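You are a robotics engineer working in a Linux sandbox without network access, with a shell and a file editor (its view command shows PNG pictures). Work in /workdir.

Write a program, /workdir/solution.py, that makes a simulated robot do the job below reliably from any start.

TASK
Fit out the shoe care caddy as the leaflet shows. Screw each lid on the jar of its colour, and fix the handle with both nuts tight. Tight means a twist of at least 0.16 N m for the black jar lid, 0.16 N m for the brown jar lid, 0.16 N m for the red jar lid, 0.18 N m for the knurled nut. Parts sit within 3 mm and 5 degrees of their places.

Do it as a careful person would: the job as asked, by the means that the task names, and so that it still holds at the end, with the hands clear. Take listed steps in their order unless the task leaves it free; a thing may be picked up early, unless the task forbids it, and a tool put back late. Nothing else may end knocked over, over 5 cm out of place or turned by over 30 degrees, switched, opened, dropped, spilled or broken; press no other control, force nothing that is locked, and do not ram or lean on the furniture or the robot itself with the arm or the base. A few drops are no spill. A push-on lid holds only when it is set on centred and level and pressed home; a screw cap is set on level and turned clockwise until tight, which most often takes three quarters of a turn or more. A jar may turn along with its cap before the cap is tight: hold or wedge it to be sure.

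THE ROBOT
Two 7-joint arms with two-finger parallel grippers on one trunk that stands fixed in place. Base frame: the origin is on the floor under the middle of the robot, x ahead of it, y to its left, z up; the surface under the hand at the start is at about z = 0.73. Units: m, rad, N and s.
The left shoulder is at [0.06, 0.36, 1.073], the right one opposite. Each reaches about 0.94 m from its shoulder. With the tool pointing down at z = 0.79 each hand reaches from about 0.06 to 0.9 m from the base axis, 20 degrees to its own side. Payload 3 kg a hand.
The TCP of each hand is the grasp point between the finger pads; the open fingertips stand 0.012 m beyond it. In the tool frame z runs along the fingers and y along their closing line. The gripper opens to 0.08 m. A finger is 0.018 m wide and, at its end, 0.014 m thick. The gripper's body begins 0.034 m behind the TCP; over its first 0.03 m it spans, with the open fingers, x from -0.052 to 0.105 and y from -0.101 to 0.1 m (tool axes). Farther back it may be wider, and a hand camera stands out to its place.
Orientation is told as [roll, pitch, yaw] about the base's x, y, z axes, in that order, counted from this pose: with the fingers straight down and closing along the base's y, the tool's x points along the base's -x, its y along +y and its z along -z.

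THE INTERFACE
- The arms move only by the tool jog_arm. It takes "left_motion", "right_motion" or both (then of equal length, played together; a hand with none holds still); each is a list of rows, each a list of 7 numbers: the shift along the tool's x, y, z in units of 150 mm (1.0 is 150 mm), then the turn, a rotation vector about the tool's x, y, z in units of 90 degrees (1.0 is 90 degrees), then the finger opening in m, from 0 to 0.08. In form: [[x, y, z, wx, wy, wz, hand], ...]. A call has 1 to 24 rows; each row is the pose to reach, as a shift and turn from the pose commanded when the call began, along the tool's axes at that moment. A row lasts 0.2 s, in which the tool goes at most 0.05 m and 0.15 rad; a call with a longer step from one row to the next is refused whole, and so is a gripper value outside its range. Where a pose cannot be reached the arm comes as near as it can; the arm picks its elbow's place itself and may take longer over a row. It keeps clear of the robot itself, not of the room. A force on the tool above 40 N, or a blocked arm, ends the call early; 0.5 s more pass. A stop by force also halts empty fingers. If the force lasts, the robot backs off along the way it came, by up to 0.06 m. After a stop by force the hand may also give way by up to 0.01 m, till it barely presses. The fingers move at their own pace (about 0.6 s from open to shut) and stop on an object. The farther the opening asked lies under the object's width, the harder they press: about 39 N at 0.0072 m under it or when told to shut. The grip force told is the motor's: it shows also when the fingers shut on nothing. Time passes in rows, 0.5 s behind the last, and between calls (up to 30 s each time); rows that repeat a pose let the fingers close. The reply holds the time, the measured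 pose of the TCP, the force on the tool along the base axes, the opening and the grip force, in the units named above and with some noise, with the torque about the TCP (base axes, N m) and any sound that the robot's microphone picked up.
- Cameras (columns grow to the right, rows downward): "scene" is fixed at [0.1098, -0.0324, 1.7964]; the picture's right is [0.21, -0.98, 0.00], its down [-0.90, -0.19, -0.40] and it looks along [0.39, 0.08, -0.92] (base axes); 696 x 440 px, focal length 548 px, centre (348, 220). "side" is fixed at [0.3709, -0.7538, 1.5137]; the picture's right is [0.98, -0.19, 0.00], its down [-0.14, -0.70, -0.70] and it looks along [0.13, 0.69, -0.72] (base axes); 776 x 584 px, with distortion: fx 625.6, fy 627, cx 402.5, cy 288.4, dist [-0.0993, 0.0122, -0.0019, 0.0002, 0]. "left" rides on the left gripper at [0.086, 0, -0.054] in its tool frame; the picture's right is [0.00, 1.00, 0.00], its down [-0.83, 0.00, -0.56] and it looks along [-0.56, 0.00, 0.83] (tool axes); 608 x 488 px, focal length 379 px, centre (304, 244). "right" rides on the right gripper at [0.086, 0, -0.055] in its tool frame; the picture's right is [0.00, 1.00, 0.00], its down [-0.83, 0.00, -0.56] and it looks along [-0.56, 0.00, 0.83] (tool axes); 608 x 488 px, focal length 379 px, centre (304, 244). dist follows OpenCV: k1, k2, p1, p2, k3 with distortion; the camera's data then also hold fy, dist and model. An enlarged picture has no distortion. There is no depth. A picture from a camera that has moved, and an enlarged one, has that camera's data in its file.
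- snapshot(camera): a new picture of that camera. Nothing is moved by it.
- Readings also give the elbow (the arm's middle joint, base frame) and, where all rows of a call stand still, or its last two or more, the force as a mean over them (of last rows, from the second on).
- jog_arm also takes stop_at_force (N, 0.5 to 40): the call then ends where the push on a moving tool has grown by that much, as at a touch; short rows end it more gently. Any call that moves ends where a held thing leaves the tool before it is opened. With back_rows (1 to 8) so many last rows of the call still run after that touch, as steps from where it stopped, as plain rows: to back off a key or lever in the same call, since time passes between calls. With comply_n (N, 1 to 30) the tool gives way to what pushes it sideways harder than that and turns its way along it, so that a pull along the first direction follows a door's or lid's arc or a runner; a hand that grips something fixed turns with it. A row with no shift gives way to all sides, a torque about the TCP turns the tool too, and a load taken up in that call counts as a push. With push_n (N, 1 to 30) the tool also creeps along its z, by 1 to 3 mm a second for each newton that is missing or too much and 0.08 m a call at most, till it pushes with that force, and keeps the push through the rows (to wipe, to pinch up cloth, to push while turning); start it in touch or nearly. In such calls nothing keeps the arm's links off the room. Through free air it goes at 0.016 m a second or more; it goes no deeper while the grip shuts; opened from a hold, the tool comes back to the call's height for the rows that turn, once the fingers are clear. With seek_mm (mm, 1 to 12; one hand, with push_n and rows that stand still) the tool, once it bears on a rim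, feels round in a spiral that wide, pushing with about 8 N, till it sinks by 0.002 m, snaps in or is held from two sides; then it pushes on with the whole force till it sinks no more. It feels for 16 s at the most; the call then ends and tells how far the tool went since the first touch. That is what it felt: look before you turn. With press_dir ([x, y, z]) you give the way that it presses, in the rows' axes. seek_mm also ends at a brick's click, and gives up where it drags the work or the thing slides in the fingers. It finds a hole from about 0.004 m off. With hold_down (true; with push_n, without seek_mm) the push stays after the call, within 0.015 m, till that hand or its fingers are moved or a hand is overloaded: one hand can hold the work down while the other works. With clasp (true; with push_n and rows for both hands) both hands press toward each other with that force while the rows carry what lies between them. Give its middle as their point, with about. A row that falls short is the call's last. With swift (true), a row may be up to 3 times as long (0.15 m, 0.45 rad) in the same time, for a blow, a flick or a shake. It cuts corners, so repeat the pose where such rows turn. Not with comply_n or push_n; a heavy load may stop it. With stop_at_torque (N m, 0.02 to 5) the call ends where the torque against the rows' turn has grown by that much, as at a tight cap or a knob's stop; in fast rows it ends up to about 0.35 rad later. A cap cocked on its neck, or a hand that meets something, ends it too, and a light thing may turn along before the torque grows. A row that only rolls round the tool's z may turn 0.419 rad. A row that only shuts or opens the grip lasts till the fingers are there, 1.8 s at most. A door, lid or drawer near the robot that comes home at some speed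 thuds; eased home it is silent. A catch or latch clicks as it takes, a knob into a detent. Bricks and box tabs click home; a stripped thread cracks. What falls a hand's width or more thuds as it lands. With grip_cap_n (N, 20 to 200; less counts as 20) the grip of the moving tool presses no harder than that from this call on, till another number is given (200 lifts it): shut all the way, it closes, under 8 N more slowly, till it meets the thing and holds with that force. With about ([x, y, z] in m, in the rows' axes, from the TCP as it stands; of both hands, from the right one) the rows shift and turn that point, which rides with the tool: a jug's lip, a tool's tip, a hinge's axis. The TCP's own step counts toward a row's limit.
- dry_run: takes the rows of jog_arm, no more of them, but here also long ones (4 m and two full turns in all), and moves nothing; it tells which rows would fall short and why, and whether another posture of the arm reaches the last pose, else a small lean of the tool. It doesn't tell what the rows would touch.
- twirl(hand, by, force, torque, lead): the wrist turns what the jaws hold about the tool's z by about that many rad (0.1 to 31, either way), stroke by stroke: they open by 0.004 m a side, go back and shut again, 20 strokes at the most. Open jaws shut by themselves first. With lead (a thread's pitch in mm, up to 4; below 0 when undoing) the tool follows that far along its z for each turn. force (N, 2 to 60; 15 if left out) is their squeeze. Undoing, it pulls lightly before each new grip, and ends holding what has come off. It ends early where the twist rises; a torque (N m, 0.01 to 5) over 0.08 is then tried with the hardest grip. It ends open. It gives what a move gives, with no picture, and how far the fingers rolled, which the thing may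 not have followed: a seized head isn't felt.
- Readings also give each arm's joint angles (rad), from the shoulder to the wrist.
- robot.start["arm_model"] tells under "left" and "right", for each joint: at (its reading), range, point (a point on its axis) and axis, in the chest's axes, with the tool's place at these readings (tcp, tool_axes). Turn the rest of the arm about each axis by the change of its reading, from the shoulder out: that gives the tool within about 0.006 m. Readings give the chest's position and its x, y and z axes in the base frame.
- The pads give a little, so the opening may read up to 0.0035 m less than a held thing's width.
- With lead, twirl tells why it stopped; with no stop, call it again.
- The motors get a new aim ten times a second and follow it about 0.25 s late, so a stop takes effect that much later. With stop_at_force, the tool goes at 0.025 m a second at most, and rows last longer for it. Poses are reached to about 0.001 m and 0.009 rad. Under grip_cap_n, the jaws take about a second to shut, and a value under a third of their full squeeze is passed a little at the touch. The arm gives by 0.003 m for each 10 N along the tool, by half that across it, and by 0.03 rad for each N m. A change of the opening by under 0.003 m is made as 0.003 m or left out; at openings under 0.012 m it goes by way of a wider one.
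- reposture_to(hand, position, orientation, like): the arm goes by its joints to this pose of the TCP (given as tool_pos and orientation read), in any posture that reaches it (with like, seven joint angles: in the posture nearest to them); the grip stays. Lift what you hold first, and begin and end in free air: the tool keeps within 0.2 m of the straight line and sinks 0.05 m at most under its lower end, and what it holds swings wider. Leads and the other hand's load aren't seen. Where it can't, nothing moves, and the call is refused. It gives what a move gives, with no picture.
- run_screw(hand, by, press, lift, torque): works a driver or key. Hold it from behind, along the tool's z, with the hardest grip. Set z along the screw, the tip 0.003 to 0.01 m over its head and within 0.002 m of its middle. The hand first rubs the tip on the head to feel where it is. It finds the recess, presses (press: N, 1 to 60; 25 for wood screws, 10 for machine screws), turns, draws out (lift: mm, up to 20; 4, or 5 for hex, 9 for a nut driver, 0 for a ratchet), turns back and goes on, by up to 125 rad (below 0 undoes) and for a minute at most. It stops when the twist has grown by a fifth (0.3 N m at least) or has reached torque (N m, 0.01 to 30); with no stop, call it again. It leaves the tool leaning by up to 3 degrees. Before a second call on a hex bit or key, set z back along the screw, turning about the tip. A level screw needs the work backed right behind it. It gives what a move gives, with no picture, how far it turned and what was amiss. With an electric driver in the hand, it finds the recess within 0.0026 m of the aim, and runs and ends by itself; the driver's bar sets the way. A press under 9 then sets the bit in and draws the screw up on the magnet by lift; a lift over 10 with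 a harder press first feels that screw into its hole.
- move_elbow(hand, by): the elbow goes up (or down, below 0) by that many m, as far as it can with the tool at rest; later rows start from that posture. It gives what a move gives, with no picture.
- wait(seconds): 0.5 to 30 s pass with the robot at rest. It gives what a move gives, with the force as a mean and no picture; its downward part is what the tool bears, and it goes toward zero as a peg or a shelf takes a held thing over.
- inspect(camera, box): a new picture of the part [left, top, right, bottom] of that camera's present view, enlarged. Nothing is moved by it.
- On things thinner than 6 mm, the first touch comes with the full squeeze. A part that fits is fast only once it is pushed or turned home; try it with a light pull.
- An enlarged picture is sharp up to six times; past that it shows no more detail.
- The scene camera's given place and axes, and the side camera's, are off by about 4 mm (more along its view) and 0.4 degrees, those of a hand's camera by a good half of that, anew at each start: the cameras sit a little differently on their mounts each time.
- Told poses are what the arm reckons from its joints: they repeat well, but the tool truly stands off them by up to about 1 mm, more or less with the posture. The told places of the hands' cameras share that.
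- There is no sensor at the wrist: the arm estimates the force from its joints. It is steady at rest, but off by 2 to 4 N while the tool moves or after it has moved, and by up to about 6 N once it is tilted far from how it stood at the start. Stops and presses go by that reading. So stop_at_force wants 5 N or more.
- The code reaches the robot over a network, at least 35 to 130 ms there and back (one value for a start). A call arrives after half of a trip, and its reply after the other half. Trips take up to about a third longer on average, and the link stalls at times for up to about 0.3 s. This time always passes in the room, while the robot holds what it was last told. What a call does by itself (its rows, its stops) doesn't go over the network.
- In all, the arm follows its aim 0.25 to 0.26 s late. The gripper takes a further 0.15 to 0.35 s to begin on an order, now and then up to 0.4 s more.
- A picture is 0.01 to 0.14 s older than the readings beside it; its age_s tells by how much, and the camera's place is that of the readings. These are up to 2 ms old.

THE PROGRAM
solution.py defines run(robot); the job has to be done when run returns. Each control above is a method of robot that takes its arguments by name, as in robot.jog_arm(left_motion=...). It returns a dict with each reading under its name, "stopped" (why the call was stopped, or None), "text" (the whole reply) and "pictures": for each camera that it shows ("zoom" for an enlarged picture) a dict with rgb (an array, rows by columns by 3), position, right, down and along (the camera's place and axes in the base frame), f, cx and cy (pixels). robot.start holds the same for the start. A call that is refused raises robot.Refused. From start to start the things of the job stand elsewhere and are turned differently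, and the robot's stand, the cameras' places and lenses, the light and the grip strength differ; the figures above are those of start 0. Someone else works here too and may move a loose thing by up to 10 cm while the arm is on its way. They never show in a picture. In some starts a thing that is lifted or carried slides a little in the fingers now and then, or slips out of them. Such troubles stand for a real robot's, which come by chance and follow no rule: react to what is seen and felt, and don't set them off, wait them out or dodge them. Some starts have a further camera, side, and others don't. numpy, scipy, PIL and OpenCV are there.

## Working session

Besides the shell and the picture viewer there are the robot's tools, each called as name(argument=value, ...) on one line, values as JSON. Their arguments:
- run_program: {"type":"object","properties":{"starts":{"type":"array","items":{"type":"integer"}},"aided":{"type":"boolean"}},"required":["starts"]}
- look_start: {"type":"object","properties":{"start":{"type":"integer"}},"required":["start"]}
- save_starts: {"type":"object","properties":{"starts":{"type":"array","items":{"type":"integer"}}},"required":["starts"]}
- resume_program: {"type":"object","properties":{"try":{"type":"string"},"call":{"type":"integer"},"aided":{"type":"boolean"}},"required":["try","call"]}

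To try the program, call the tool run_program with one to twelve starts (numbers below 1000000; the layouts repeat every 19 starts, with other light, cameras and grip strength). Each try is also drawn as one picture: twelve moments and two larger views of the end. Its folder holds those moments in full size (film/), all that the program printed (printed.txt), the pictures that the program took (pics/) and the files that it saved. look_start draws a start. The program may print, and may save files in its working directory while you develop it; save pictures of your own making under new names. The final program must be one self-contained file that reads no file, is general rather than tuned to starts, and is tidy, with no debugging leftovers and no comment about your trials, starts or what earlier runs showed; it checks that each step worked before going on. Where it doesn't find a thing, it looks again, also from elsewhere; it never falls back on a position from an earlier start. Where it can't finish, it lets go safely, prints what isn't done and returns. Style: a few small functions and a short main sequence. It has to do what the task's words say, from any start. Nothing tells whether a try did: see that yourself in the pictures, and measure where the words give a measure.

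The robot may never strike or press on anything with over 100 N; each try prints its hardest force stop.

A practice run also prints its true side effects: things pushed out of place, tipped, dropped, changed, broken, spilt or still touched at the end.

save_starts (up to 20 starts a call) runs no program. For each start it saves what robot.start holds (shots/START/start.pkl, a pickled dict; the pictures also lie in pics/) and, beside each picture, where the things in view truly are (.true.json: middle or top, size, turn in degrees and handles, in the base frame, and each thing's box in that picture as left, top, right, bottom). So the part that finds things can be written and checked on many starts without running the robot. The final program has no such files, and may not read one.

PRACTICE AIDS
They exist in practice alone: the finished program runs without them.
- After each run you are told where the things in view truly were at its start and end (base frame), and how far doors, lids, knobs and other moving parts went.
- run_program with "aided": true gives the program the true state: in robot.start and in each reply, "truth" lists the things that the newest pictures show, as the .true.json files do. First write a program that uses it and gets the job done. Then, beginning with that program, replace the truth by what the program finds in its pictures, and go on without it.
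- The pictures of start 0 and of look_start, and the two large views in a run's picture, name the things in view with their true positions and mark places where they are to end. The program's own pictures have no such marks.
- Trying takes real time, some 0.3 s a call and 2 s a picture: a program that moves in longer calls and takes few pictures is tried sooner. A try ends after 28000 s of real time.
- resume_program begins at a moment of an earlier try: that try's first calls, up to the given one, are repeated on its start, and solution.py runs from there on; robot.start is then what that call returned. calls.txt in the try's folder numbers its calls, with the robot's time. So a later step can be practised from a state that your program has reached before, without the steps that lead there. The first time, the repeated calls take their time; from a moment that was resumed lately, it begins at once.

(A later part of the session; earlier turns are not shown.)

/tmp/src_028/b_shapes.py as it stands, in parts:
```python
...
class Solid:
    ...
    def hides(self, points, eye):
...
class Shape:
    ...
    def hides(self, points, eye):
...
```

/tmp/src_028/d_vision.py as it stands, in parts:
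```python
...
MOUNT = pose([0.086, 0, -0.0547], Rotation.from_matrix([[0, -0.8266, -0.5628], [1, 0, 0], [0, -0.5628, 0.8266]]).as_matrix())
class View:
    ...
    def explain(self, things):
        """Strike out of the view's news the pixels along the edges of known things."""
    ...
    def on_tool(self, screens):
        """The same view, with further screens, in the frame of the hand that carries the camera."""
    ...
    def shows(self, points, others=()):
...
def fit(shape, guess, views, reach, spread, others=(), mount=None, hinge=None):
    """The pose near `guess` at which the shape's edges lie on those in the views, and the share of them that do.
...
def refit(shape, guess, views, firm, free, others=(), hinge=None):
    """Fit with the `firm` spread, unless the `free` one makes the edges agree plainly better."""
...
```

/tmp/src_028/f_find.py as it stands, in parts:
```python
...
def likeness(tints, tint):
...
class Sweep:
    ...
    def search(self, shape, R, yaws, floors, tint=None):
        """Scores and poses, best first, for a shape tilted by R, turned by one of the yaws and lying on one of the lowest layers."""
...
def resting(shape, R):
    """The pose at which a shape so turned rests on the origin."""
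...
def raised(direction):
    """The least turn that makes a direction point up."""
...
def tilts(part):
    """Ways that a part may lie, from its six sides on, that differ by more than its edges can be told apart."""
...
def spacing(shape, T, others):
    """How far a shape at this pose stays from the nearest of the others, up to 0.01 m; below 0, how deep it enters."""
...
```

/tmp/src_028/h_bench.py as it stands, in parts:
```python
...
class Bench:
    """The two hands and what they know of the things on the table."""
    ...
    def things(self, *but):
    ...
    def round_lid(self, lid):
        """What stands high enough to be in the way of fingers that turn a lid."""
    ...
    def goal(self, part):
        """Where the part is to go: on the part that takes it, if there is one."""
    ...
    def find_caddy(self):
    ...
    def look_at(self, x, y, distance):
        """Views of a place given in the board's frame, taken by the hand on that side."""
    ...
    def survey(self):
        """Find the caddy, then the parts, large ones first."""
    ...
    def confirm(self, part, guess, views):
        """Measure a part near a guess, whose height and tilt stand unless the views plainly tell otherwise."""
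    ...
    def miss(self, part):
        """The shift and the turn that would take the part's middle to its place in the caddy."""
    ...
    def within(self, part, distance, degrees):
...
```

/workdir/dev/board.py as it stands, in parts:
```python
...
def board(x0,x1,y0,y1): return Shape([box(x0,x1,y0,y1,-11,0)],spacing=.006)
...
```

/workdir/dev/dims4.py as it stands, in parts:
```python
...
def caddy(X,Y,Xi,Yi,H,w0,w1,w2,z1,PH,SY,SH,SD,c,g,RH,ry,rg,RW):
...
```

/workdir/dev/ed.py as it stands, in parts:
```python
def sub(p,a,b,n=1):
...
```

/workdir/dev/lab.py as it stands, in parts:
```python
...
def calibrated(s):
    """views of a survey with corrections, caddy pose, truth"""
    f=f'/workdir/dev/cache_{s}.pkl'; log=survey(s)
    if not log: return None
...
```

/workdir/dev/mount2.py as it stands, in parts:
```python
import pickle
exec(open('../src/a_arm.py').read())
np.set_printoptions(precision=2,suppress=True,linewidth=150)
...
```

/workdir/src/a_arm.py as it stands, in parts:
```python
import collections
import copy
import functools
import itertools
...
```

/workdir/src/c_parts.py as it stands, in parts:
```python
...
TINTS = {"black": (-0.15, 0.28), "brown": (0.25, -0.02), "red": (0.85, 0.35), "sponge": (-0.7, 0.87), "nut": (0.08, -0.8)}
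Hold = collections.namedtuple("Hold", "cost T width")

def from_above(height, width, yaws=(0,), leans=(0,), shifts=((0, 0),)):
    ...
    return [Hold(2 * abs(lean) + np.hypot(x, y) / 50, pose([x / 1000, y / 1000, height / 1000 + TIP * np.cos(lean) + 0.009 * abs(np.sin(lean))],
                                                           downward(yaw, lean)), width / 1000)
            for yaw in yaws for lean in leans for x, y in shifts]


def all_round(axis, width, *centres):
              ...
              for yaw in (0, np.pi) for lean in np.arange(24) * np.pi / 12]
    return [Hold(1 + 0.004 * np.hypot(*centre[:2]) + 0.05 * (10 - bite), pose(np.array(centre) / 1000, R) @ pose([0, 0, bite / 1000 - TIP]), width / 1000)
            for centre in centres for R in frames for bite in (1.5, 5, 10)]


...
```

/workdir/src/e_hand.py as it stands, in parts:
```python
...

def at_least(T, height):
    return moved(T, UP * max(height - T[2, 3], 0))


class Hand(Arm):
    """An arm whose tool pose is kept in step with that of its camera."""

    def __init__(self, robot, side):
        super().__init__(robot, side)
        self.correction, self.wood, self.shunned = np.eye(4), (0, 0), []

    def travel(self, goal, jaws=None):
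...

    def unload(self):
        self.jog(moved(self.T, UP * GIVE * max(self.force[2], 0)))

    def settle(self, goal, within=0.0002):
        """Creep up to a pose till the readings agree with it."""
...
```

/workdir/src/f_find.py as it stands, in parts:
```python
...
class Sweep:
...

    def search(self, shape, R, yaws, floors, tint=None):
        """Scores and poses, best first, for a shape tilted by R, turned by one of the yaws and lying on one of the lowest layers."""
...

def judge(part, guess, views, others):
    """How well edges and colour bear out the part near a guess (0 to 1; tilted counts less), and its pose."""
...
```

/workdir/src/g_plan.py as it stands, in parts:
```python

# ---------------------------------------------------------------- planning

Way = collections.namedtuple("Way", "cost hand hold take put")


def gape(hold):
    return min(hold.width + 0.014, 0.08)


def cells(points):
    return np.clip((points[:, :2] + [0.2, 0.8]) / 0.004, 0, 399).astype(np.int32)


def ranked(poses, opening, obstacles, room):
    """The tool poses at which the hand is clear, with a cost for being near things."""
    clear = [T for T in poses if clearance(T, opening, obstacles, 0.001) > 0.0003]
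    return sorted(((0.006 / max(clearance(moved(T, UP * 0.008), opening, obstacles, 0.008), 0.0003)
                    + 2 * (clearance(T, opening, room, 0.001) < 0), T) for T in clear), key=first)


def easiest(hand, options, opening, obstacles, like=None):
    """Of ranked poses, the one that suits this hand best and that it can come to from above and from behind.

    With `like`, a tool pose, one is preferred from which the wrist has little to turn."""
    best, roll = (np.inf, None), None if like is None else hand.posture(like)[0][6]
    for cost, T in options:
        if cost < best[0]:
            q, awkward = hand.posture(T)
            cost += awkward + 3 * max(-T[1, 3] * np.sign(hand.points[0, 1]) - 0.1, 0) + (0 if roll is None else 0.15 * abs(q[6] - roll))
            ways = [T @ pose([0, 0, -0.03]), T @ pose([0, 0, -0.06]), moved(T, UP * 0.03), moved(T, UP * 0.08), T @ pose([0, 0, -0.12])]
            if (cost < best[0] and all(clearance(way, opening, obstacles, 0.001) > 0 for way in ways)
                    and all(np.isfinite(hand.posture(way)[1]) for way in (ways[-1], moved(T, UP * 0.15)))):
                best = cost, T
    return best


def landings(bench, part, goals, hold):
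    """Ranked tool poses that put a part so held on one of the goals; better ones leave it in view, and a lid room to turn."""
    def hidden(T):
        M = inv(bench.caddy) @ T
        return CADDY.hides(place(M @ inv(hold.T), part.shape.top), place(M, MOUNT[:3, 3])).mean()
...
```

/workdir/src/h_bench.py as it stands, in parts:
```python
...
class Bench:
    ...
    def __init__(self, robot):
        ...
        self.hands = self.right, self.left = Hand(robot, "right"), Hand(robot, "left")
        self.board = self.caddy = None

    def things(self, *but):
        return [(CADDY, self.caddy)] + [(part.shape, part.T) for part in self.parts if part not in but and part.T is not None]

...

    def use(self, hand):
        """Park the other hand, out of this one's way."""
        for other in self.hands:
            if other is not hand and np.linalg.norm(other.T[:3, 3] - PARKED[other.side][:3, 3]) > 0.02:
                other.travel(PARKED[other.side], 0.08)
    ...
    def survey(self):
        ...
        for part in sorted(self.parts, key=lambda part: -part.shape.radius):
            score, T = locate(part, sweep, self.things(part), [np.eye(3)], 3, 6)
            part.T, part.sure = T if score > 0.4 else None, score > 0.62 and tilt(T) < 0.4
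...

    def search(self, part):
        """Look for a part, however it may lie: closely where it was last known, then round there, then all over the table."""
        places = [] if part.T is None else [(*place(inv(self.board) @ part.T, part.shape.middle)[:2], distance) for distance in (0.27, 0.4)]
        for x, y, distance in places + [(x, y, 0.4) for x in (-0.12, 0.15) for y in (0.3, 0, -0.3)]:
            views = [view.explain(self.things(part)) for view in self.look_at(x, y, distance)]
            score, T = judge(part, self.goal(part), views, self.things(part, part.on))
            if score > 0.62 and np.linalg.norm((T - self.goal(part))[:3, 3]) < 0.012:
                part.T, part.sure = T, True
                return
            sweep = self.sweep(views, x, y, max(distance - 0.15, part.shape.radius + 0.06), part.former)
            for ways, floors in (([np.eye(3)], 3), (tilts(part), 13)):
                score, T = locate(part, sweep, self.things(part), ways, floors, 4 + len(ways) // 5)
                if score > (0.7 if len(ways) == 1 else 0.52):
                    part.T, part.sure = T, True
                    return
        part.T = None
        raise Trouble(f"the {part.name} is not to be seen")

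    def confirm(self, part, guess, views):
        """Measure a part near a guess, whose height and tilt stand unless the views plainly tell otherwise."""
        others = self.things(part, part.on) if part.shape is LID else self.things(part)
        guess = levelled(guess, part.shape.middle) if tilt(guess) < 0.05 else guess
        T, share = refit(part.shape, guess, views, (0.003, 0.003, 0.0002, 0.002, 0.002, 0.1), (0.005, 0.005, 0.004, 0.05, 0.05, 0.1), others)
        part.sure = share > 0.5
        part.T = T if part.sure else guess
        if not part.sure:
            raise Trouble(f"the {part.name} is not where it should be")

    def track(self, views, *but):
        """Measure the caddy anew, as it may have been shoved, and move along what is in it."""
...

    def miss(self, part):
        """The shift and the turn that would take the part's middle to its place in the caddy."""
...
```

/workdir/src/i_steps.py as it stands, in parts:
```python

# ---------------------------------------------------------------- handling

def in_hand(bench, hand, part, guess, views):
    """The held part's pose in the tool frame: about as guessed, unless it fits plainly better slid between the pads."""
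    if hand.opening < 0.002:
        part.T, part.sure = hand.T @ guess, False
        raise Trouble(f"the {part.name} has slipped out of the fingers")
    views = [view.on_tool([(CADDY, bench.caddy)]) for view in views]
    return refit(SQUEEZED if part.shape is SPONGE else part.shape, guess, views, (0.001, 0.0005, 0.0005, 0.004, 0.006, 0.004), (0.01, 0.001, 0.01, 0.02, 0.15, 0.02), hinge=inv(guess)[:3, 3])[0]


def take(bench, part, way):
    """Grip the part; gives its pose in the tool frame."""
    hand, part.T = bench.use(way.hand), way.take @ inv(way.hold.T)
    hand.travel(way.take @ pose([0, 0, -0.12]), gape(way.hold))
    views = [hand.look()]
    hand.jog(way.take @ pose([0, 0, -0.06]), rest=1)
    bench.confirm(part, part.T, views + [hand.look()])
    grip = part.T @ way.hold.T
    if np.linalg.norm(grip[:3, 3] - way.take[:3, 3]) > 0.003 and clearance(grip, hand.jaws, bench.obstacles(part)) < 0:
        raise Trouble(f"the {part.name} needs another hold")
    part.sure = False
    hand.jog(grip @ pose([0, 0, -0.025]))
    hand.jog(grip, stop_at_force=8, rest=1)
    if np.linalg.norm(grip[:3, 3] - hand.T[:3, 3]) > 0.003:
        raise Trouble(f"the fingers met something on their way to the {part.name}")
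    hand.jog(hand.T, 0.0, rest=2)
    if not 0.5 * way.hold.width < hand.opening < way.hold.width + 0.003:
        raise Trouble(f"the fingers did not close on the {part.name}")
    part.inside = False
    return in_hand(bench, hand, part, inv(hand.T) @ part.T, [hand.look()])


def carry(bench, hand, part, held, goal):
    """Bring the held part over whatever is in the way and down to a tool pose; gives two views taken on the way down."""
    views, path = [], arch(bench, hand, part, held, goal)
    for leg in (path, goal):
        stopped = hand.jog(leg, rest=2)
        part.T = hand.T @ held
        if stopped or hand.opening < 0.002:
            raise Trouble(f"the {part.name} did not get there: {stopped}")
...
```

```bash
cd /workdir; cat > /tmp/e4.py <<'EOF'
import sys; sys.path.insert(0,'/workdir/dev')
from ed import *
sub('c_parts.py','"cost T width")','"cost T width gape")')
sub('c_parts.py','downward(yaw, lean)), width / 1000)','downward(yaw, lean)), width / 1000, (width + 14) / 1000)')
sub('c_parts.py','pose([0, 0, bite / 1000 - TIP]), width / 1000)','pose([0, 0, bite / 1000 - TIP]),\n                 width / 1000, (width + 8) / 1000)')
sub('e_hand.py','self.correction, self.wood, self.shunned = np.eye(4), (0, 0), []','self.correction, self.wood, self.shunned = np.eye(4), (0, 0), []\n        self.held, self.width = None, 0.0')
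between('e_hand.py','    def unload(','    def settle(','''    def bearing(self, tare, push):
        """The pose to tell the hand so that it presses straight down with this force; `tare` is its reading in free air."""
        return moved(self.aim, GIVE * (self.force - tare - UP * push))

''')
sub('e_hand.py','def at_least(','def back(T, distance):\n    return T @ pose([0, 0, -distance])\n\n\ndef at_least(')
sub('e_hand.py','"""An arm whose tool pose is kept in step with that of its camera."""','"""An arm whose tool pose is kept in step with that of its camera; `held` is the pose of its load in the tool frame."""')
between('f_find.py','def judge(',None,'''def nearest(views, point, others):
    """The views that show a place best."""
    views = [view for view in views if view.shows(point[None] + UP * 0.01, others[:1])[0]]
    return sorted(views, key=lambda view: np.linalg.norm(view.T[:3, 3] - point))[:10]


def judge(part, guess, views, others):
    """How well edges and colour bear out the part near a guess (0 to 1; tilted counts less), and its pose."""
    views = nearest(views, place(guess, part.shape.middle), others)
    T, share = fit(part.shape, guess, views, 0.005, (0.01, 0.25), others) if len(views) > 1 else (guess, 0.0)
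    crown = place(T, part.shape.crown)
    tints = [view.tints(crown[seen]) for view in views for seen in [view.shows(crown, others)] if seen.any()]
    if part.tint and tints and T[2, 2] > 0.7 and part.tint != max(TINTS.values(), key=lambda tint: likeness(np.median(np.vstack(tints), 0), tint)):
        share *= 0.55
    return 0.0 if spacing(part.shape, T, others) < -0.002 else share - min(3 * (1 - T[2, 2]), 0.03), T


def climb(part, best, views, others):
    """Better a judged pose that is nearly right by trying it turned this way and that."""
    before = 0.3
    while before + 0.02 < best[0] < 0.65:
        before, T = best
        swings = 0.35 * np.array([[0, 0, 0], [1, 0, 0], [-1, 0, 0], [0, 1, 0], [0, -1, 0]])
        best = max([best] + [judge(part, about(place(T, part.shape.middle), swing) @ T, views, others) for swing in swings], key=first)
    if part.shape is LONG and best[0] > 0.4:
        T = levelled(best[1], part.shape.middle) if tilt(best[1]) < 0.2 else best[1]
        flips = [T @ about(0.022 * UP, np.pi * axis) for axis in np.vstack([np.zeros(3), np.eye(3)])]
        best = max([judge(part, T @ pose([x, 0, 0]), views, others) for T in flips if T[2, 2] > -0.9 for x in (-0.004, 0, 0.004)], key=first)
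    return best


def locate(part, sweep, others, ways, floors):
    """The best score and pose for a part that lies in one of these ways on one of the sweep's lowest layers."""
    guesses, judged = [], [(0.0, None)]
    for R in ways:
        sides = part.sides if abs(R[2, 2]) > 0.99 else 1
        yaws = np.linspace(0, 2 * np.pi / sides, int(np.ceil(2 * np.pi * part.shape.radius / 0.008 / sides)), endpoint=False)
        guesses += sweep.search(part.shape, R, yaws, floors, part.tint)
    guesses = (T for _, T in sorted(guesses, key=first, reverse=True) if spacing(part.shape, T, others) > -0.006)
    for guess in itertools.islice(guesses, 40 if part.shape is SHORT else 12 + len(ways) // 5):
        judged.append(judge(part, guess, sweep.views, others))
        if judged[-1][0] > 0.68:
            return climb(part, judged[-1], sweep.views, others)
    return max((climb(part, best, sweep.views, others) for best in sorted(judged, key=first)[-3:]), key=first)
''')
sub('f_find.py','[:80]]','[:150]]')
open('/workdir/src/g_plan.py','w').write('''

# ---------------------------------------------------------------- planning

Way = collections.namedtuple("Way", "cost hand hold take put")
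NO_WAY = Way(np.inf, None, None, None, None)


def ranked(bench, poses, opening, obstacles):
    """The tool poses at which the hand points downwards and is clear, with a cost for leaning and for being near things."""
    clear = [T for T in poses if T[2, 2] < -0.55 and clearance(T, opening, obstacles, 0.001) > 0.0003]
    return sorted(((0.006 / max(clearance(moved(T, UP * 0.008), opening, obstacles, 0.008), 0.0003) + 3 * (1 + T[2, 2])
                    + 2 * (clearance(T, opening, [(ROOM, bench.board)], 0.001) < 0), T) for T in clear), key=first)


def effort(hand, T):
    """The posture for a tool pose and what it costs; more on the other hand's side and where the hand has failed before."""
    q, cost = hand.posture(T)
    across = -T[1, 3] * np.sign(hand.points[0, 1])
    cost += 3 * max(across - 0.1, 0) + 12 * max(across - 0.15, 0) * (hand.side == "right")
    return q, cost + sum(np.abs(S - T)[:3, :3].max() < 0.4 and np.abs(S - T)[:3, 3].max() < 0.02 for S in hand.shunned)


def easiest(hand, options, opening, obstacles, like=None):
    """Of ranked poses, the one that suits this hand best and that it can come to from above and from behind.

    With `like`, a tool pose, one is preferred from which the wrist has little to turn."""
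    best, roll = (np.inf, None), None if like is None else hand.posture(like)[0][6]
    for cost, T in options:
        if cost < best[0]:
            q, awkward = effort(hand, T)
            cost += awkward + (0 if roll is None else 0.15 * abs(q[6] - roll))
            ways = [back(T, 0.03), back(T, 0.06), moved(T, UP * 0.03), moved(T, UP * 0.08), back(T, 0.12)]
            if (cost < best[0] and all(clearance(way, opening, obstacles, 0.001) > 0 for way in ways)
                    and all(np.isfinite(hand.posture(way)[1]) for way in (ways[-1], at_least(ways[-1], ALOFT), moved(T, UP * 0.12)))):
                best = cost, T
    return best


def landings(bench, part, goals, hold):
    """Ranked tool poses that put a part so held on one of the goals; better ones leave it in view, and a lid room to turn."""
    def hidden(T):
        M = inv(bench.caddy) @ T
        return CADDY.hides(place(M @ inv(hold.T), part.shape.top), place(M, MOUNT[:3, 3])).mean()

    def cramped(T):
        turned_on = (about(T[:3, 3], UP * angle) @ T for angle in (-0.5, -0.2, 0.2, 0.5) if part.shape is LID)
        return sum(clearance(other, 0.066, bench.round_lid(part), 0.004) < 0.003 for other in turned_on)

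    options = ranked(bench, [goal @ S @ hold.T for goal in goals for S in part.turns], hold.width + 0.006, bench.obstacles(part, part.on))
    return sorted(((cost + 3 * hidden(T) + 2 * cramped(T), T) for cost, T in options), key=first)


def grips(bench, part, start, hold):
    """Ranked tool poses that give this hold on a part lying at `start`."""
    return ranked(bench, [start @ S @ hold.T for S in part.turns], hold.gape, bench.obstacles(part))


def plan(bench, part, start, goals, holds):
    """The cheapest way to take a part that lies at `start` to one of the goals."""
    best = NO_WAY
    for hold in sorted(holds, key=first):
        takes = grips(bench, part, start, hold) if hold.cost + 1.5 < best.cost and hold.T[2, 2] < -0.55 else []
        puts = landings(bench, part, goals, hold) if takes and hold.cost + takes[0][0] + 0.75 < best.cost else []
        for hand in bench.hands:
            put_cost, put = easiest(hand, puts, hold.width + 0.006, bench.obstacles(part, part.on))
            take_cost, take = easiest(hand, takes if put is not None else [], hold.gape, bench.obstacles(part), put)
            best = min(best, Way(hold.cost + take_cost + put_cost, hand, hold, take, put), key=first)
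    return best


def endings(bench, part, hand):
    """The ways in which a hand that had got the part could put it on its spot, cheapest first."""
    ways = (Way(hold.cost + cost, hand, hold, None, put) for hold in part.holds for cost, put in
            [easiest(hand, landings(bench, part, [bench.over(part)], hold), hold.width + 0.006, bench.obstacles(part, part.on))])
    return sorted((way for way in ways if way.put is not None), key=first)[:5]


def meetings(bench, giver, other, point):
    """Poses of the giving hand that show a point of its load over the board's front, with both hands pointing inwards.

    `other`, the taking hand's pose, and the point are in the giver's tool frame."""
    apart = unit(UP - other[:3, 2])
    for yaw, roll in itertools.product((0, -0.6, 0.6), np.arange(12) * np.pi / 6):
        R = turn(UP * yaw) @ turn([np.sign(giver.points[0, 1]) * np.pi / 2, 0, 0]) @ turn(UP * roll) @ raised(apart)
        if max(R[2, 2], R[2] @ other[:3, 2]) < 0.1:
            yield 2 + R[2, 2] + R[2] @ other[:3, 2] + abs(yaw) / 2, pose(place(bench.board, [-0.11, 0, 0.25]) - R @ point, R)


def handover(bench, part, giver, held, width, ways):
    """The best of the other hand's `ways` on from the giver's fingers, and the pose at which the giver is to offer the part."""
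    best, fixed = (NO_WAY, None), bench.obstacles(part) + [(ROOM, bench.board)]
    pairs = [(way, held @ S @ way.hold.T) for way in ways for S in part.turns[::1 + len(part.turns) // 20]]
    pairs = [(way.cost + 0.01 / room + other[2, 2], way, other) for way, other in pairs if other[2, 2] < 0.6
             for room in [clearance(other, way.hold.gape, body(np.eye(4), width + 0.007))] if room > 0.003]
    for cost, way, other in sorted(pairs, key=first)[:8]:
        if all(clearance(back(other, away), way.hold.gape, body(back(np.eye(4), gone), width + 0.007)) > 0.002
               for away, gone in ((0.02, 0), (0.05, 0), (0, 0.02), (0, 0.05))):
            for lean, T in meetings(bench, giver, other, place(held, part.shape.middle)):
                total = cost + lean + sum(hand.posture(back(S, away))[1] for hand, S in ((giver, T), (way.hand, T @ other)) for away in (0, 0.12)) / 2
                if total < best[0].cost and min(clearance(T, width, fixed), clearance(T @ other, 0.08, fixed)) > 0.01:
                    best = way._replace(cost=total, take=T @ other), T
    return best


def plan_handover(bench, part):
    """The cheapest way to pick the part up so that the other hand can take it on to its spot."""
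    best, options = NO_WAY, [(hold, takes) for hold in part.spare for takes in [grips(bench, part, part.T, hold)] if takes]
    for giver, taker in (bench.hands, bench.hands[::-1]):
        ways = endings(bench, part, taker)
        picks = (Way(hold.cost + cost, giver, hold, take, None) for hold, takes in options
                 for cost, take in [easiest(giver, takes, hold.gape, bench.obstacles(part))] if take is not None)
        for pick in sorted(picks, key=first)[:40] if ways else ():
            if pick.cost + ways[0].cost + 3.5 < best.cost:
                onward = handover(bench, part, giver, inv(pick.hold.T), pick.hold.width, ways)[0]
                best = min(best, pick._replace(cost=pick.cost + onward.cost), key=first)
    return best


def cells(points):
    return np.clip((points[:, :2] + [0.2, 0.8]) / 0.004, 0, 399).astype(np.int32)


def arch(bench, hand, part, goal):
    """Tool poses that take the held part to above a tool pose, as high as the things on the way ask for."""
    relief = np.full((400, 400), bench.board[2, 3] + 0.045, np.float32)
    for shape, T in bench.obstacles(part)[2:]:
        for corners in (place(T, solid.corners) for solid in shape.solids):
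            patch = cv2.fillConvexPoly(np.zeros_like(relief), cv2.convexHull(cells(corners)[:, ::-1].copy()), corners[:, 2].max())
            relief = np.maximum(relief, patch)
    relief = cv2.dilate(relief, np.ones((9, 9)))
    path, points = hand.arc(goal), np.vstack([place(hand.held, part.shape.cloud), fingers(round(hand.opening * 1000)).cloud, PALM.cloud])
    need = [T[2, 3] + 0.018 + np.max(relief[tuple(cells(cloud).T)] - cloud[:, 2]) for T in path for cloud in [place(T, points)]]
    need[0], need[-1] = max(need[0], hand.T[2, 3]), max(need[-1], goal[2, 3])
    return [moved(T, UP * (min(max(need[:k + 2]), max(need[max(k - 1, 0):])) - T[2, 3])) for k, T in enumerate(path)]


def free_spots(bench, part, R=np.eye(3)):
    """Poses on the front of the board at which the part, turned by R, has room."""
    for y, x in itertools.product((0, 0.055, -0.055, 0.17, -0.17, 0.25, 0.33), (-0.125, -0.188)):
        T = bench.board @ pose([x, y, 0]) @ resting(part.shape, R)
        if spacing(part.shape, T, bench.obstacles(part)[2:]) > 0.008:
            yield T


def route(bench, part):
    """A way for the part and what follows the take: "insert", "stand" it where it can be taken better, or "pass" it on."""
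    way = plan(bench, part, part.T, [bench.over(part)], part.holds)
    if way.hand:
        return way, "insert"
    if part.shape not in (LONG, SHORT, DAUBER):
        spots = (T for T in free_spots(bench, part) if plan(bench, part, T, [bench.over(part)], part.holds).hand)
        way = plan(bench, part, part.T, list(itertools.islice(spots, 3)), part.holds + part.spare)
    if way.hand:
        return way, "stand"
    return plan_handover(bench, part), "pass"
''')
# ---- bench
sub('h_bench.py','        self.board = self.caddy = None\n','        self.board = self.caddy = None\n        self.shoved, self.offering = False, []\n')
sub('h_bench.py','if part not in but and part.T is not None]','if part not in but and part.T is not None] + self.offering')
sub('h_bench.py','    def use(self, hand):\n        """Park the other hand, out of this one\'s way."""','''    def over(self, part):
        """Where the part is let go."""
        return moved(self.goal(part), UP * part.drop)

    def use(self, hand):
        """Park the other hand, out of this one's way, unless it holds something."""''')
sub('h_bench.py','if other is not hand and np','if other is not hand and other.held is None and np')
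sub('h_bench.py','[np.eye(3)], 3, 6)','[np.eye(3)], 3)')
between('h_bench.py','    def search(self','    def confirm(','''    def search(self, part):
        """Look for a part, however it may lie: closely where it was last known, then round there, then all over the table."""
        places = [] if part.T is None else [(*place(inv(self.board) @ part.T, part.shape.middle)[:2], distance) for distance in (0.27, 0.4)]
        for x, y, distance in places + [(x, y, 0.4) for x in (-0.12, 0.15) for y in (0.3, 0, -0.3)]:
            views = [view.explain(self.things(part)) for view in self.look_at(x, y, distance)]
            part.T = self.spot(part, views, x, y, max(distance - 0.15, part.shape.radius + 0.06))
            if part.T is not None:
                part.sure, part.inside = True, part.shape not in (LID, NUT) and self.within(part, 0.009, 12)
                return
        raise Trouble(f"the {part.name} is not to be seen")

    def spot(self, part, views, x, y, reach):
        """The part's pose, if the views show it on its place, or standing or lying within reach of a point of the board."""
        score, T = judge(part, self.goal(part), views, self.things(part, part.on))
        if score > 0.62 and np.linalg.norm((T - self.goal(part))[:3, 3]) < 0.012:
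            return T
        sweep = self.sweep(views, x, y, reach, part.former)
        for ways, floors, enough in (([np.eye(3)], 3, 0.7), (tilts(part), 13, 0.52)):
            score, T = locate(part, sweep, self.things(part), ways, floors)
            if score > enough:
                return T
        return None

''')
sub('h_bench.py','''        if not part.sure:
            raise Trouble(f"the {part.name} is not where it should be")

    def track''','''        part.inside = part.inside and part.sure and self.within(part, 0.009, 12)
        if not part.sure:
            raise Trouble(f"the {part.name} is not where it should be")

    def track''')
between('h_bench.py','    def track(','    def miss(','''    def shift_caddy(self, T):
        for part in self.parts:
            if part.inside:
                part.T = T @ inv(self.caddy) @ part.T
        self.caddy = T

    def track(self, views, *but, reaches=(0.002, 0.006, 0.015)):
        """Measure the caddy anew, as it may have been shoved, and move along what is in it; tells whether it was seen."""
        for reach in reaches:
            T, share = fit(CADDY, self.caddy, views, reach, (reach, reach, 0.0005, 0.002, 0.002, 5 * reach), self.things(*but)[1:])
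            if share > 0.6:
                self.shift_caddy(T)
                return True
        return False

    def review(self):
        """Measure the caddy and the loose parts in it from all round."""
        views = self.look_at(0, 0, 0.3)
        if not self.track(views):
            self.shift_caddy(self.find_caddy())
            self.track(views)
        self.shoved = False
        for part in self.parts:
            if part.inside and part.shape in (LID, SPONGE, BRUSH):
                with contextlib.suppress(Trouble):
                    self.confirm(part, part.T, views)

''')
sub('a_arm.py','import copy\n','import contextlib\nimport copy\n')
open('/workdir/src/i_steps.py','w').write('''

# ---------------------------------------------------------------- handling

def in_hand(bench, hand, part, views):
    """Measure the held part in the tool frame: it is about as it was, unless it fits plainly better slid between the pads."""
    if hand.opening < 0.002:
        hand.held = None
        raise Trouble(f"the {part.name} has slipped out of the fingers")
    views = [view.on_tool([(CADDY, bench.caddy), *bench.offering]) for view in views]
    shape = SQUEEZED if part.shape is SPONGE and hand.width > 0.05 else part.shape
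    hand.held = refit(shape, hand.held, views, (0.001, 0.0005, 0.0005, 0.004, 0.006, 0.004), (0.01, 0.001, 0.01, 0.02, 0.15, 0.02),
                      hinge=inv(hand.held)[:3, 3])[0]
    part.T = hand.T @ hand.held


def take(bench, part, way):
    """Come up to the part, looking at it on the way, and grip it."""
    hand, hold = bench.use(way.hand), way.hold
    hand.shunned.append(way.take)
    hand.travel(back(way.take, 0.12), hold.gape)
    views = [hand.look()]
    hand.jog(back(way.take, 0.06), rest=1)
    bench.confirm(part, way.take @ inv(hold.T), views + [hand.look()])
    grip = part.T @ hold.T
    if np.linalg.norm(grip[:3, 3] - way.take[:3, 3]) > 0.003 and clearance(grip, hold.gape, bench.obstacles(part)) < 0:
        raise Trouble(f"the {part.name} needs another hold")
    part.sure = part.inside = False
    hand.jog(back(grip, 0.025))
    hand.jog(grip, stop_at_force=8, rest=1)
    if np.linalg.norm(grip[:3, 3] - hand.T[:3, 3]) > 0.003:
        raise Trouble(f"the fingers met something on their way to the {part.name}")
    hand.jog(hand.T, 0.0, rest=2)
    if not 0.5 * hold.width < hand.opening < hold.width + 0.003:
        raise Trouble(f"the fingers did not close on the {part.name}")
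    hand.held, hand.width = inv(hand.T) @ part.T, hold.width
    hand.shunned.pop()
    in_hand(bench, hand, part, [hand.look()])
    return hand


def carry(bench, hand, part, goal):
    """Bring the held part over whatever is in the way and down to a tool pose; gives two views taken on the way down."""
    views = []
    for leg in (arch(bench, hand, part, goal), goal):
        stopped = hand.jog(leg, rest=2)
        part.T = hand.T @ hand.held
        if stopped or hand.opening < 0.002:
            raise Trouble(f"the {part.name} did not get there: {stopped}")
        views.append(hand.look())
    in_hand(bench, hand, part, views[-1:])
    return views


def lower(hand, path, feel=False):
    """Go down a path, as far as a touch allows, and feel for the way on if asked to; tells whether it got near the end."""
    tare = hand.force
    hand.jog(path, step=0.005, stop_at_force=10, rest=1)
    if feel and hand.opening > 0.002 and hand.T[2, 3] > path[-1][2, 3] + 0.007:
        hand.jog(hand.T, rest=1, push_n=10, seek_mm=3, press_dir=(-hand.T[2, :3]).tolist())
        hand.jog(hand.bearing(tare, 0), exact=True)
    return hand.T[2, 3] < path[-1][2, 3] + 0.007


def withdraw(bench, hand, part):
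    """Draw the hand off and see where the part has come to rest."""
    views, start, guess = [], hand.T, part.T
    for away in (0.05, 0.12):
        hand.jog(back(start, away), rest=2)
        views.append(hand.look())
    bench.shoved = part.inside and not bench.track(views)
    bench.confirm(part, guess, views)


def let_go(hand, part):
    part.T, hand.held = hand.T @ hand.held, None
    hand.release(hand.width + 0.007)


def way_in(part):
    """The last stretch to a part's spot, as poses in the spot's frame.

    The long divider comes down askew between the studs; a short one is laid against the long one before it meets the front wall."""
    if part.shape is LONG:
        steps = [(0, 38, 0.25), (0, 38, 0)]
    elif part.shape is SHORT:
        steps = [(-2.5, 52, 0), (-2.5, 40, 0), (1.3, 39, 0), (1.3, 27, 0)]
    else:
        steps = [(0, 1000 * part.drop + height, 0) for height in ((25, 12) if part.shape in (LID, NUT) else (46, 38))]
    return [pose([x / 1000, 0, z / 1000], turn(UP * yaw)) for x, z, yaw in [*steps, (steps[-1][0], 1000 * part.drop, 0)]]


def insert(bench, hand, part, put):
    """Carry the held part to the caddy, lower it onto its spot and let go."""
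    facing = min(part.turns, key=lambda S: np.linalg.norm((bench.goal(part) @ S - put @ hand.held)[:3, :3]))
    steps = way_in(part)
    hand.shunned.append(put)
    views = carry(bench, hand, part, bench.goal(part) @ steps[0] @ facing @ inv(hand.held))
    for _ in range(3):
        for view in views:
            view.screens.append((part.shape, view.told @ inv(MOUNT) @ hand.held))
        bench.shoved = not bench.track(views, part)
        if bench.shoved:
            raise Trouble("the caddy is not where it was")
        path = [bench.goal(part) @ step @ facing @ inv(hand.held) for step in steps]
        ends = (moved(path[-1], UP * lift) for lift in np.arange(5) * 0.001)
        path[-1] = next((T for T in ends if clearance(moved(T, UP * 0.001), hand.opening + 0.004, bench.obstacles(part, part.on)) > 0), None)
        if path[-1] is None:
            raise Trouble(f"the {part.name} sits badly in the fingers")
        hand.jog(path[0])
        hand.settle(path[1])
        if lower(hand, path[2:], feel=part.drop < 0):
            hand.shunned.pop()
            let_go(hand, part)
            part.T = part.T @ inv(facing)
            part.T[2, 3] = part.T[2, 3] if part.shape in (LID, NUT) else bench.goal(part)[2, 3]
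            return
        part.T = hand.T @ hand.held
        hand.jog(moved(hand.T, UP * (path[0][2, 3] - hand.T[2, 3])), rest=2)
        views = [hand.look()]
        in_hand(bench, hand, part, views)
    raise Trouble(f"the {part.name} does not go in")


def set_down(bench, hand, part, spots):
    """Put the held part on the first of these places that the hand can get to."""
    for spot in spots:
        options = landings(bench, part, [moved(spot, UP * 0.002)], Hold(0, inv(hand.held), hand.width, hand.width))
        put = easiest(hand, options, hand.width + 0.006, bench.obstacles(part), hand.T)[1]
        if put is not None:
            spot = put @ hand.held
            carry(bench, hand, part, moved(put, UP * 0.04))
            lower(hand, [moved(spot @ inv(hand.held), -UP * 0.004)])
            let_go(hand, part)
            return withdraw(bench, hand, part)
    raise Trouble(f"there is no room to set the {part.name} down")


def pass_on(bench, giver, part):
    """Hand the held part over to the other hand; gives that hand's way."""
    taker = next(hand for hand in bench.hands if hand is not giver)
    planned = giver.held
    way, offer = handover(bench, part, giver, planned, giver.width, endings(bench, part, taker))
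    if offer is None:
        raise Trouble(f"the {part.name} cannot be handed over")
    carry(bench, giver, part, offer)
    bench.offering = body(giver.T, giver.opening)
    take(bench, part, way._replace(take=part.T @ inv(offer @ planned) @ way.take))
    giver.held, bench.offering = None, []
    giver.release(giver.width + 0.007)
    giver.jog(back(giver.T, 0.12))
    bench.use(taker)
    return way


def slide(bench, part, motion):
    """Press on top of the part with shut fingers and slide it by this motion."""
    middle = place(part.T, part.shape.middle)
    top = np.r_[middle[:2], place(part.T, part.shape.cloud)[:, 2].max() + TIP + 0.001]
    obstacles = bench.obstacles(part)
    options = ranked(bench, [pose(top, downward(yaw)) for yaw in np.arange(12) * np.pi / 6], 0.0, obstacles)
    (_, touch), hand = min(((easiest(hand, options, 0.0, obstacles), hand) for hand in bench.hands), key=lambda pair: pair[0][0])
    if touch is None:
        raise Trouble(f"no hand can get at the {part.name}")
    bench.use(hand).travel(moved(touch, UP * 0.005), 0.02 if part.shape is SPONGE else 0.0)
    tare = hand.force
    hand.jog(moved(touch, -UP * 0.002), step=0.002, rest=1)
    for _ in range(2):
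        hand.jog(hand.bearing(tare, 6), exact=True, rest=1)
    hand.settle(motion @ hand.T, 0.0005)
    hand.jog(moved(hand.T, UP * 0.01), exact=True)
    hand.jog(moved(hand.T, UP * 0.01), 0.06)
    part.T = motion @ part.T
    withdraw(bench, hand, part)


def nudge(bench, part):
    """Slide a part that is nearly in its place the rest of the way."""
    shift, swing = bench.miss(part)
    slide(bench, part, pose(shift * [1, 1, 0]) @ about(place(part.T, part.shape.middle), UP * swing[2]))


def move(bench, part):
    """Take the part and put it on its spot, or first on a place from which that is possible."""
    way, step = route(bench, part)
    if not way.hand:
        part.sure = False
        raise Trouble(f"no hand can take the {part.name} as it lies")
    seated = part.shape in (LID, NUT) and bench.within(part, 0.011, 8)
    hand = take(bench, part, way)
    if step == "stand":
        return set_down(bench, hand, part, [way.put @ inv(way.hold.T), *free_spots(bench, part)])
    if step == "pass":
        way = pass_on(bench, hand, part)
    if seated:
        let_go(way.hand, part)
    else:
        insert(bench, way.hand, part, way.put)
    if part.shape in (LID, NUT):
        (screw_lid if part.shape is LID else screw_nut)(bench, way.hand, part)
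    part.inside = True
    withdraw(bench, way.hand, part)


# ---------------------------------------------------------------- screwing

PITCH = 0.004
WIDE = 0.063


def gaze(bench, hand, part):
    """Measure a part that is being screwed on, and the caddy; gives the part's height over its seat."""
    views = [hand.look()]
    bench.track(views, reaches=(0.002,))
    part.T, share = refit(part.shape, levelled(part.T, part.shape.middle), views, (0.002, 0.002, 0.0007, 0.004, 0.004, 0.001),
                          (0.004, 0.004, 0.005, 0.02, 0.02, 0.001), bench.things(part, part.on))
    if share < 0.35:
        raise Trouble(f"the {part.name} is not where it should be")
    if part.on:
        part.on.T[:2, 3] = part.T[:2, 3]
    return part.T[2, 3] - (bench.caddy @ part.spot)[2, 3]


def lid_hold(bench, point, yaw):
    """The tool pose that holds a lid standing on this point, with the fingertips clear of the dividers."""
    return pose([*point[:2], max(point[2] + 0.0075, bench.caddy[2, 3] + 0.0553) + TIP], downward(yaw))


def window(bench, hand, lid):
    """The yaws, in clockwise order, through which the open hand can turn round the seated lid."""
    def free(angle):
        T = lid_hold(bench, (bench.caddy @ lid.spot)[:3, 3], heading(hand.T) + angle)
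        return (hand.range[6, 0] + 0.2 < hand.q[6] - hand.sign * angle < hand.range[6, 1] - 0.2
                and clearance(T, WIDE, bench.round_lid(lid), 0.004) > 0.003)

    runs = [list(run) for clear, run in itertools.groupby(np.arange(2.2, -2.2, -0.03), free) if clear]
    runs = [run for run in runs if len(run) > 7 and run[0] > -0.25 and run[-1] < 0.25]
    if not runs:
        raise Trouble(f"the hand has no room to turn the {lid.name}")
    return heading(hand.T) + np.linspace(runs[0][0], runs[0][-1], 2 + int(len(runs[0]) * 0.22))[:20]


def stroke(bench, hand, lid, yaws, push):
    """Grip the lid, slide its jar to the middle, press and turn, then open and turn back; gives the turn that it counts for."""
    tare, seat = hand.force, (bench.caddy @ lid.spot)[:3, 3]
    grip, centred = (lid_hold(bench, [*point[:2], lid.T[2, 3]], yaws[0]) for point in (lid.T[:3, 3], seat))
    hand.jog([grip, grip, grip, centred, moved(centred, -UP * GIVE * push)], [WIDE, 0, 0, 0, 0], step=0.004, rest=1, exact=True)
    if abs(hand.opening - 0.055) > 0.003:
        raise Trouble(f"the fingers did not close on the {lid.name}")
    start = hand.bearing(tare, push)
    path = [moved(about(start[:3, 3], UP * angle) @ start, UP * PITCH * angle / (2 * np.pi)) for angle in yaws - yaws[0]]
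    stopped = hand.jog(path, rest=1, exact=True, stop_at_torque=0.45)
    turned_by = -turn_of(hand.T[:3, :3] @ start[:3, :3].T)[2]
    lid.T[:3, 3] = *seat[:2], max(lid.T[2, 3] - PITCH * turned_by / (2 * np.pi), seat[2])
    eased = pose([*seat[:2], hand.T[2, 3]], hand.T[:3, :3])
    way_back = [lid_hold(bench, lid.T[:3, 3], yaw) for yaw in (yaws[0] - turned_by / 2, yaws[0])]
    hand.jog([eased, eased, eased, eased, *way_back], [0, 0, WIDE, WIDE, WIDE, WIDE], rest=1, exact=True)
    return max(turned_by, 1.3 if stopped else 0.2)


def screw_lid(bench, hand, lid):
    """Turn the lid till it sinks no more. Near its seat, press so hard that only a tight lid takes the jar along."""
    hand.jog(lid_hold(bench, lid.T[:3, 3], heading(hand.T)), WIDE, rest=1)
    yaws = window(bench, hand, lid)
    hand.jog([lid_hold(bench, lid.T[:3, 3], yaw) for yaw in np.linspace(heading(hand.T), yaws[0], 3)], rest=1)
    level, idle = gaze(bench, hand, lid), 0.0
    while level > 0.0035 or idle < 2.5:
        if idle > 10 or level > 0.012:
            raise Trouble(f"the {lid.name} does not run down")
        due = idle + 1.25
        while idle < due:
            idle += stroke(bench, hand, lid, yaws, 20 if level <= 0.0035 or idle > 2.5 else 9)
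        height = gaze(bench, hand, lid)
        if height < level - 0.0005:
            level, idle = height, 0.0
    for _ in range(3):
        if not bench.within(lid, 0.001, 5):
            stroke(bench, hand, lid, yaws[:1], 0)
            gaze(bench, hand, lid)


def screw_nut(bench, hand, nut):
    """Run the nut down, centring the hand on it between the spells."""
    gaze(bench, hand, nut)
    for spell in range(12):
        hand.jog(pose(nut.T[:3, 3] + UP * nut.holds[0].T[2, 3], downward(heading(hand.T))), rest=1)
        held = inv(hand.T) @ nut.T
        stopped = hand.read(bench.robot.twirl(hand=hand.side, by=9.0 if spell else 5.0, force=15, torque=0.3, lead=1.0))["stopped"]
        hand.jaws, nut.T = hand.opening, hand.T @ held
        if gaze(bench, hand, nut) < 0.002 and stopped and "torque asked" in stopped:
            return
    raise Trouble("the nut does not get tight")


# ---------------------------------------------------------------- the job

def back_off(bench, part, home=None):
    """Draw the empty hands up, and have a hand that still holds the part set it down: where it came from, or where there is room."""
    bench.offering = []
    for hand in sorted(bench.hands, key=lambda hand: hand.held is not None):
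        hand.jog(hand.T, rest=3)
        if hand.held is not None and hand.opening > 0.002:
            homes = [home] if home is not None and tilt(home) < 0.05 else []
            stands = [] if part.shape in (LONG, SHORT, DAUBER) else free_spots(bench, part)
            lies = (T for yaw in (0, np.pi / 2, -np.pi / 2) for T in free_spots(bench, part, downward(yaw) @ hand.held[:3, :3]))
            with contextlib.suppress(Trouble, bench.robot.Refused):
                set_down(bench, bench.use(hand), part, itertools.chain(homes, stands, lies))
        hand.held = None
        if hand.T[2, 3] < ALOFT - 0.03 or hand.T[2, 2] > -0.9:
            hand.jog(hand.T, min(max(hand.jaws, hand.opening + 0.008), 0.08), rest=2)
            hand.jog(back(hand.T, 0.06))


def fit_in(bench, part):
    """Get one part onto its spot, finding it anew after each mishap."""
    trims = 0
    for _ in range(16):
        home = part.T
        try:
            if bench.shoved:
                bench.review()
            elif not part.sure:
                bench.search(part)
            elif not part.inside:
                move(bench, part)
            elif trims < 3 and not bench.within(part, part.slack, 3.5):
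                trims += 1
                (move if part.shape in (LID, NUT) else nudge)(bench, part)
            else:
                shift, swing = bench.miss(part)
                print(f"{part.name}: {1000 * np.linalg.norm(shift):.1f} mm and {np.degrees(np.linalg.norm(swing)):.1f} degrees off its place")
                return
        except (Trouble, bench.robot.Refused) as trouble:
            print(trouble)
            back_off(bench, part, home)
    raise Trouble(f"the {part.name} could not be fitted")


def run(robot):
    bench = Bench(robot)
    try:
        bench.survey()
        for index, part in enumerate(bench.parts):
            if part.shape is HANDLE:
                bench.review()
                for earlier in bench.parts[:index]:
                    if not (earlier.inside and bench.within(earlier, 0.0022, 4)):
                        fit_in(bench, earlier)
            fit_in(bench, part)
    except (Trouble, robot.Refused) as trouble:
        print(f"Stopping: {trouble}. Not done: {', '.join(part.name for part in bench.parts if not part.inside)}.")
    bench.use(None)
''')
EOF
python3 /tmp/e4.py; dev/mk.sh; cat > dev/t_fall.py <<'EOF'
from lab import *
def lay(b,p,x,y,R,z=0): p.T=b.board@pose([x,y,z])@resting(p.shape,R); p.sure=True; p.inside=False
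def show(tag,b,p):
    t=time.time(); w,step=route(b,p); s=f'{tag}: {step} {time.time()-t:.0f}s'
    if w.hand:
        s+=f' {w.hand.side} cost={w.cost:.1f} width={w.hold.width} lean={np.degrees(np.arccos(-w.take[2,2])):.0f} tipz={(place(w.take,[0,0,TIP])[2]-b.board[2,3])*1000:.1f}'
        if step=='stand': s+=f' putlean={np.degrees(np.arccos(-w.put[2,2])):.0f}'
        if step=='pass':
            t=time.time(); other=[h for h in b.hands if h is not w.hand][0]; o,T=handover(b,p,w.hand,inv(w.hold.T),w.hold.width,endings(b,p,other))
            s+=f' -> {o.cost:.1f} giver z {T[:3,2].round(2)} taker z {o.take[:3,2].round(2)} room {clearance(o.take,o.hold.gape,body(T,w.hold.width+.007))*1000:.0f} {time.time()-t:.0f}s'
    print(s,flush=True)
RX,RY,RZ=(lambda a:turn([np.radians(a),0,0])),(lambda a:turn([0,np.radians(a),0])),(lambda a:turn([0,0,np.radians(a)]))
if __name__=='__main__':
  if sys.argv[1]=='a':
    b=state('028_start44',123); p=b.parts[2]
    for tag,a in dict(board=(-.12,0,RZ(20)@RX(90)),board2=(-.11,-.15,RZ(70)@RX(90)),caddy=(-.031,-.02,RZ(90)@RX(90),.008),caddyend=(-.031,-.09,RZ(90)@RX(90),.008),lean=(-.04,-.05,RZ(90)@RX(50),.008),back=(.035,-.04,RZ(90)@RX(90),.008),end=(-.12,0,RZ(20)@RY(90))).items():
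        lay(b,p,*a); show('short '+tag,b,p)
    b=state('028_start44',70); p=b.parts[0]
    for tag,a in dict(board=(-.11,0,RY(90),.013),caddy=(-.025,0,RY(90),.008),caddy2=(-.025,0,RY(-90),.008),lean=(-.045,0,RY(-50),.008),top=(0,0,RZ(40)@RY(90),.04)).items():
        lay(b,p,*a); show('long '+tag,b,p)
  else:
    b=state('028_start44',191); p=b.parts[5]
    for tag,a in dict(side=(-.12,0,RZ(20)@RX(90)),side2=(-.12,.0,RZ(110)@RX(90)),upside=(-.12,0,RX(180))).items():
        lay(b,p,*a); show('jar '+tag,b,p)
    b=state('028_start44',538); p=b.parts[8]
    lay(b,p,-.12,0,RX(180)); show('lid upside',b,p)
    b=state('028_start44',1027); p=b.parts[14]
    lay(b,p,-.12,0,RZ(30)@RX(85)); show('dauber lying',b,p)
    b=state('028_start44',1189); p=b.parts[18]
    lay(b,p,-.12,0,RX(180)); show('nut upside',b,p)
    for a in (0,90,180,270): lay(b,p,-.232,.306,RZ(a)@RY(-47),-.011); show(f'nut tilted {a}',b,p)
    b=state('028_start44',945); p=b.parts[11]
    lay(b,p,-.125,0,RY(90)); show('brush side',b,p)
EOF
cd dev; (python3 t_fall.py a > /tmp/a.txt 2>&1 &  python3 t_fall.py b > /tmp/b.txt 2>&1; wait); cat /tmp/a.txt /tmp/b.txt
```

```text
ok
short board: pass 4s
short board2: pass 5s
short caddy: pass 11s right cost=5.5 width=0.063 lean=0 tipz=9.0 -> 3.3 giver z [ 0.    0.71 -0.71] taker z [-0.   -0.71 -0.71] room 12 6s
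short caddyend: pass 4s
short lean: pass 17s right cost=5.7 width=0.063 lean=10 tipz=14.3 -> 3.5 giver z [-0.25  0.87 -0.43] taker z [-0.25 -0.87 -0.43] room 12 7s
short back: pass 9s right cost=6.0 width=0.063 lean=0 tipz=9.0 -> 3.3 giver z [ 0.    0.71 -0.71] taker z [-0.   -0.71 -0.71] room 12 6s
short end: pass 45s right cost=5.1 width=0.005 lean=0 tipz=21.4 -> 3.3 giver z [ 0.    0.71 -0.71] taker z [-0.   -0.71 -0.71] room 12 6s
long board: pass 1s
long caddy: pass 1s
long caddy2: pass 1s
long lean: pass 1s
long top: pass 17s left cost=8.3 width=0.044 lean=15 tipz=41.0 -> 5.6 giver z [-0.35 -0.71 -0.61] taker z [-0.35  0.71 -0.61] room 3 2s
jar side: stand 3s left cost=7.6 width=0.055 lean=47 tipz=26.4 putlean=45
jar side2: pass 59s right cost=5.1 width=0.055 lean=0 tipz=17.5 -> 3.3 giver z [ 0.    0.71 -0.71] taker z [-0.   -0.71 -0.71] room 12 7s
jar upside: pass 128s right cost=6.1 width=0.055 lean=0 tipz=28.1 -> 4.4 giver z [0. 1. 0.] taker z [ 0. -1. -0.] room 12 13s
lid upside: pass 57s right cost=6.4 width=0.055 lean=0 tipz=2.0 -> 4.4 giver z [0. 1. 0.] taker z [ 0. -1. -0.] room 12 11s
dauber lying: pass 21s right cost=6.8 width=0.012 lean=18 tipz=9.3 -> 4.3 giver z [ 0.    0.68 -0.73] taker z [-0.   -0.68 -0.73] room 8 6s
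nut upside: pass 71s left cost=6.5 width=0.025 lean=0 tipz=1.1 -> 4.5 giver z [ 0. -1.  0.] taker z [ 0.  1. -0.] room 10 8s
nut tilted 0: insert 1s right cost=6.3 width=0.025 lean=47 tipz=-2.2
nut tilted 90: stand 16s right cost=6.8 width=0.025 lean=19 tipz=-0.2 putlean=30
nut tilted 180: stand 33s left cost=4.4 width=0.025 lean=32 tipz=-3.1 putlean=15
nut tilted 270: stand 17s right cost=7.7 width=0.025 lean=11 tipz=-0.3 putlean=45
brush side: pass 8s right cost=7.6 width=0.045 lean=0 tipz=19.2 -> 5.4 giver z [-0.22  0.71 -0.67] taker z [-0.22 -0.71 -0.67] room 8 1s
```

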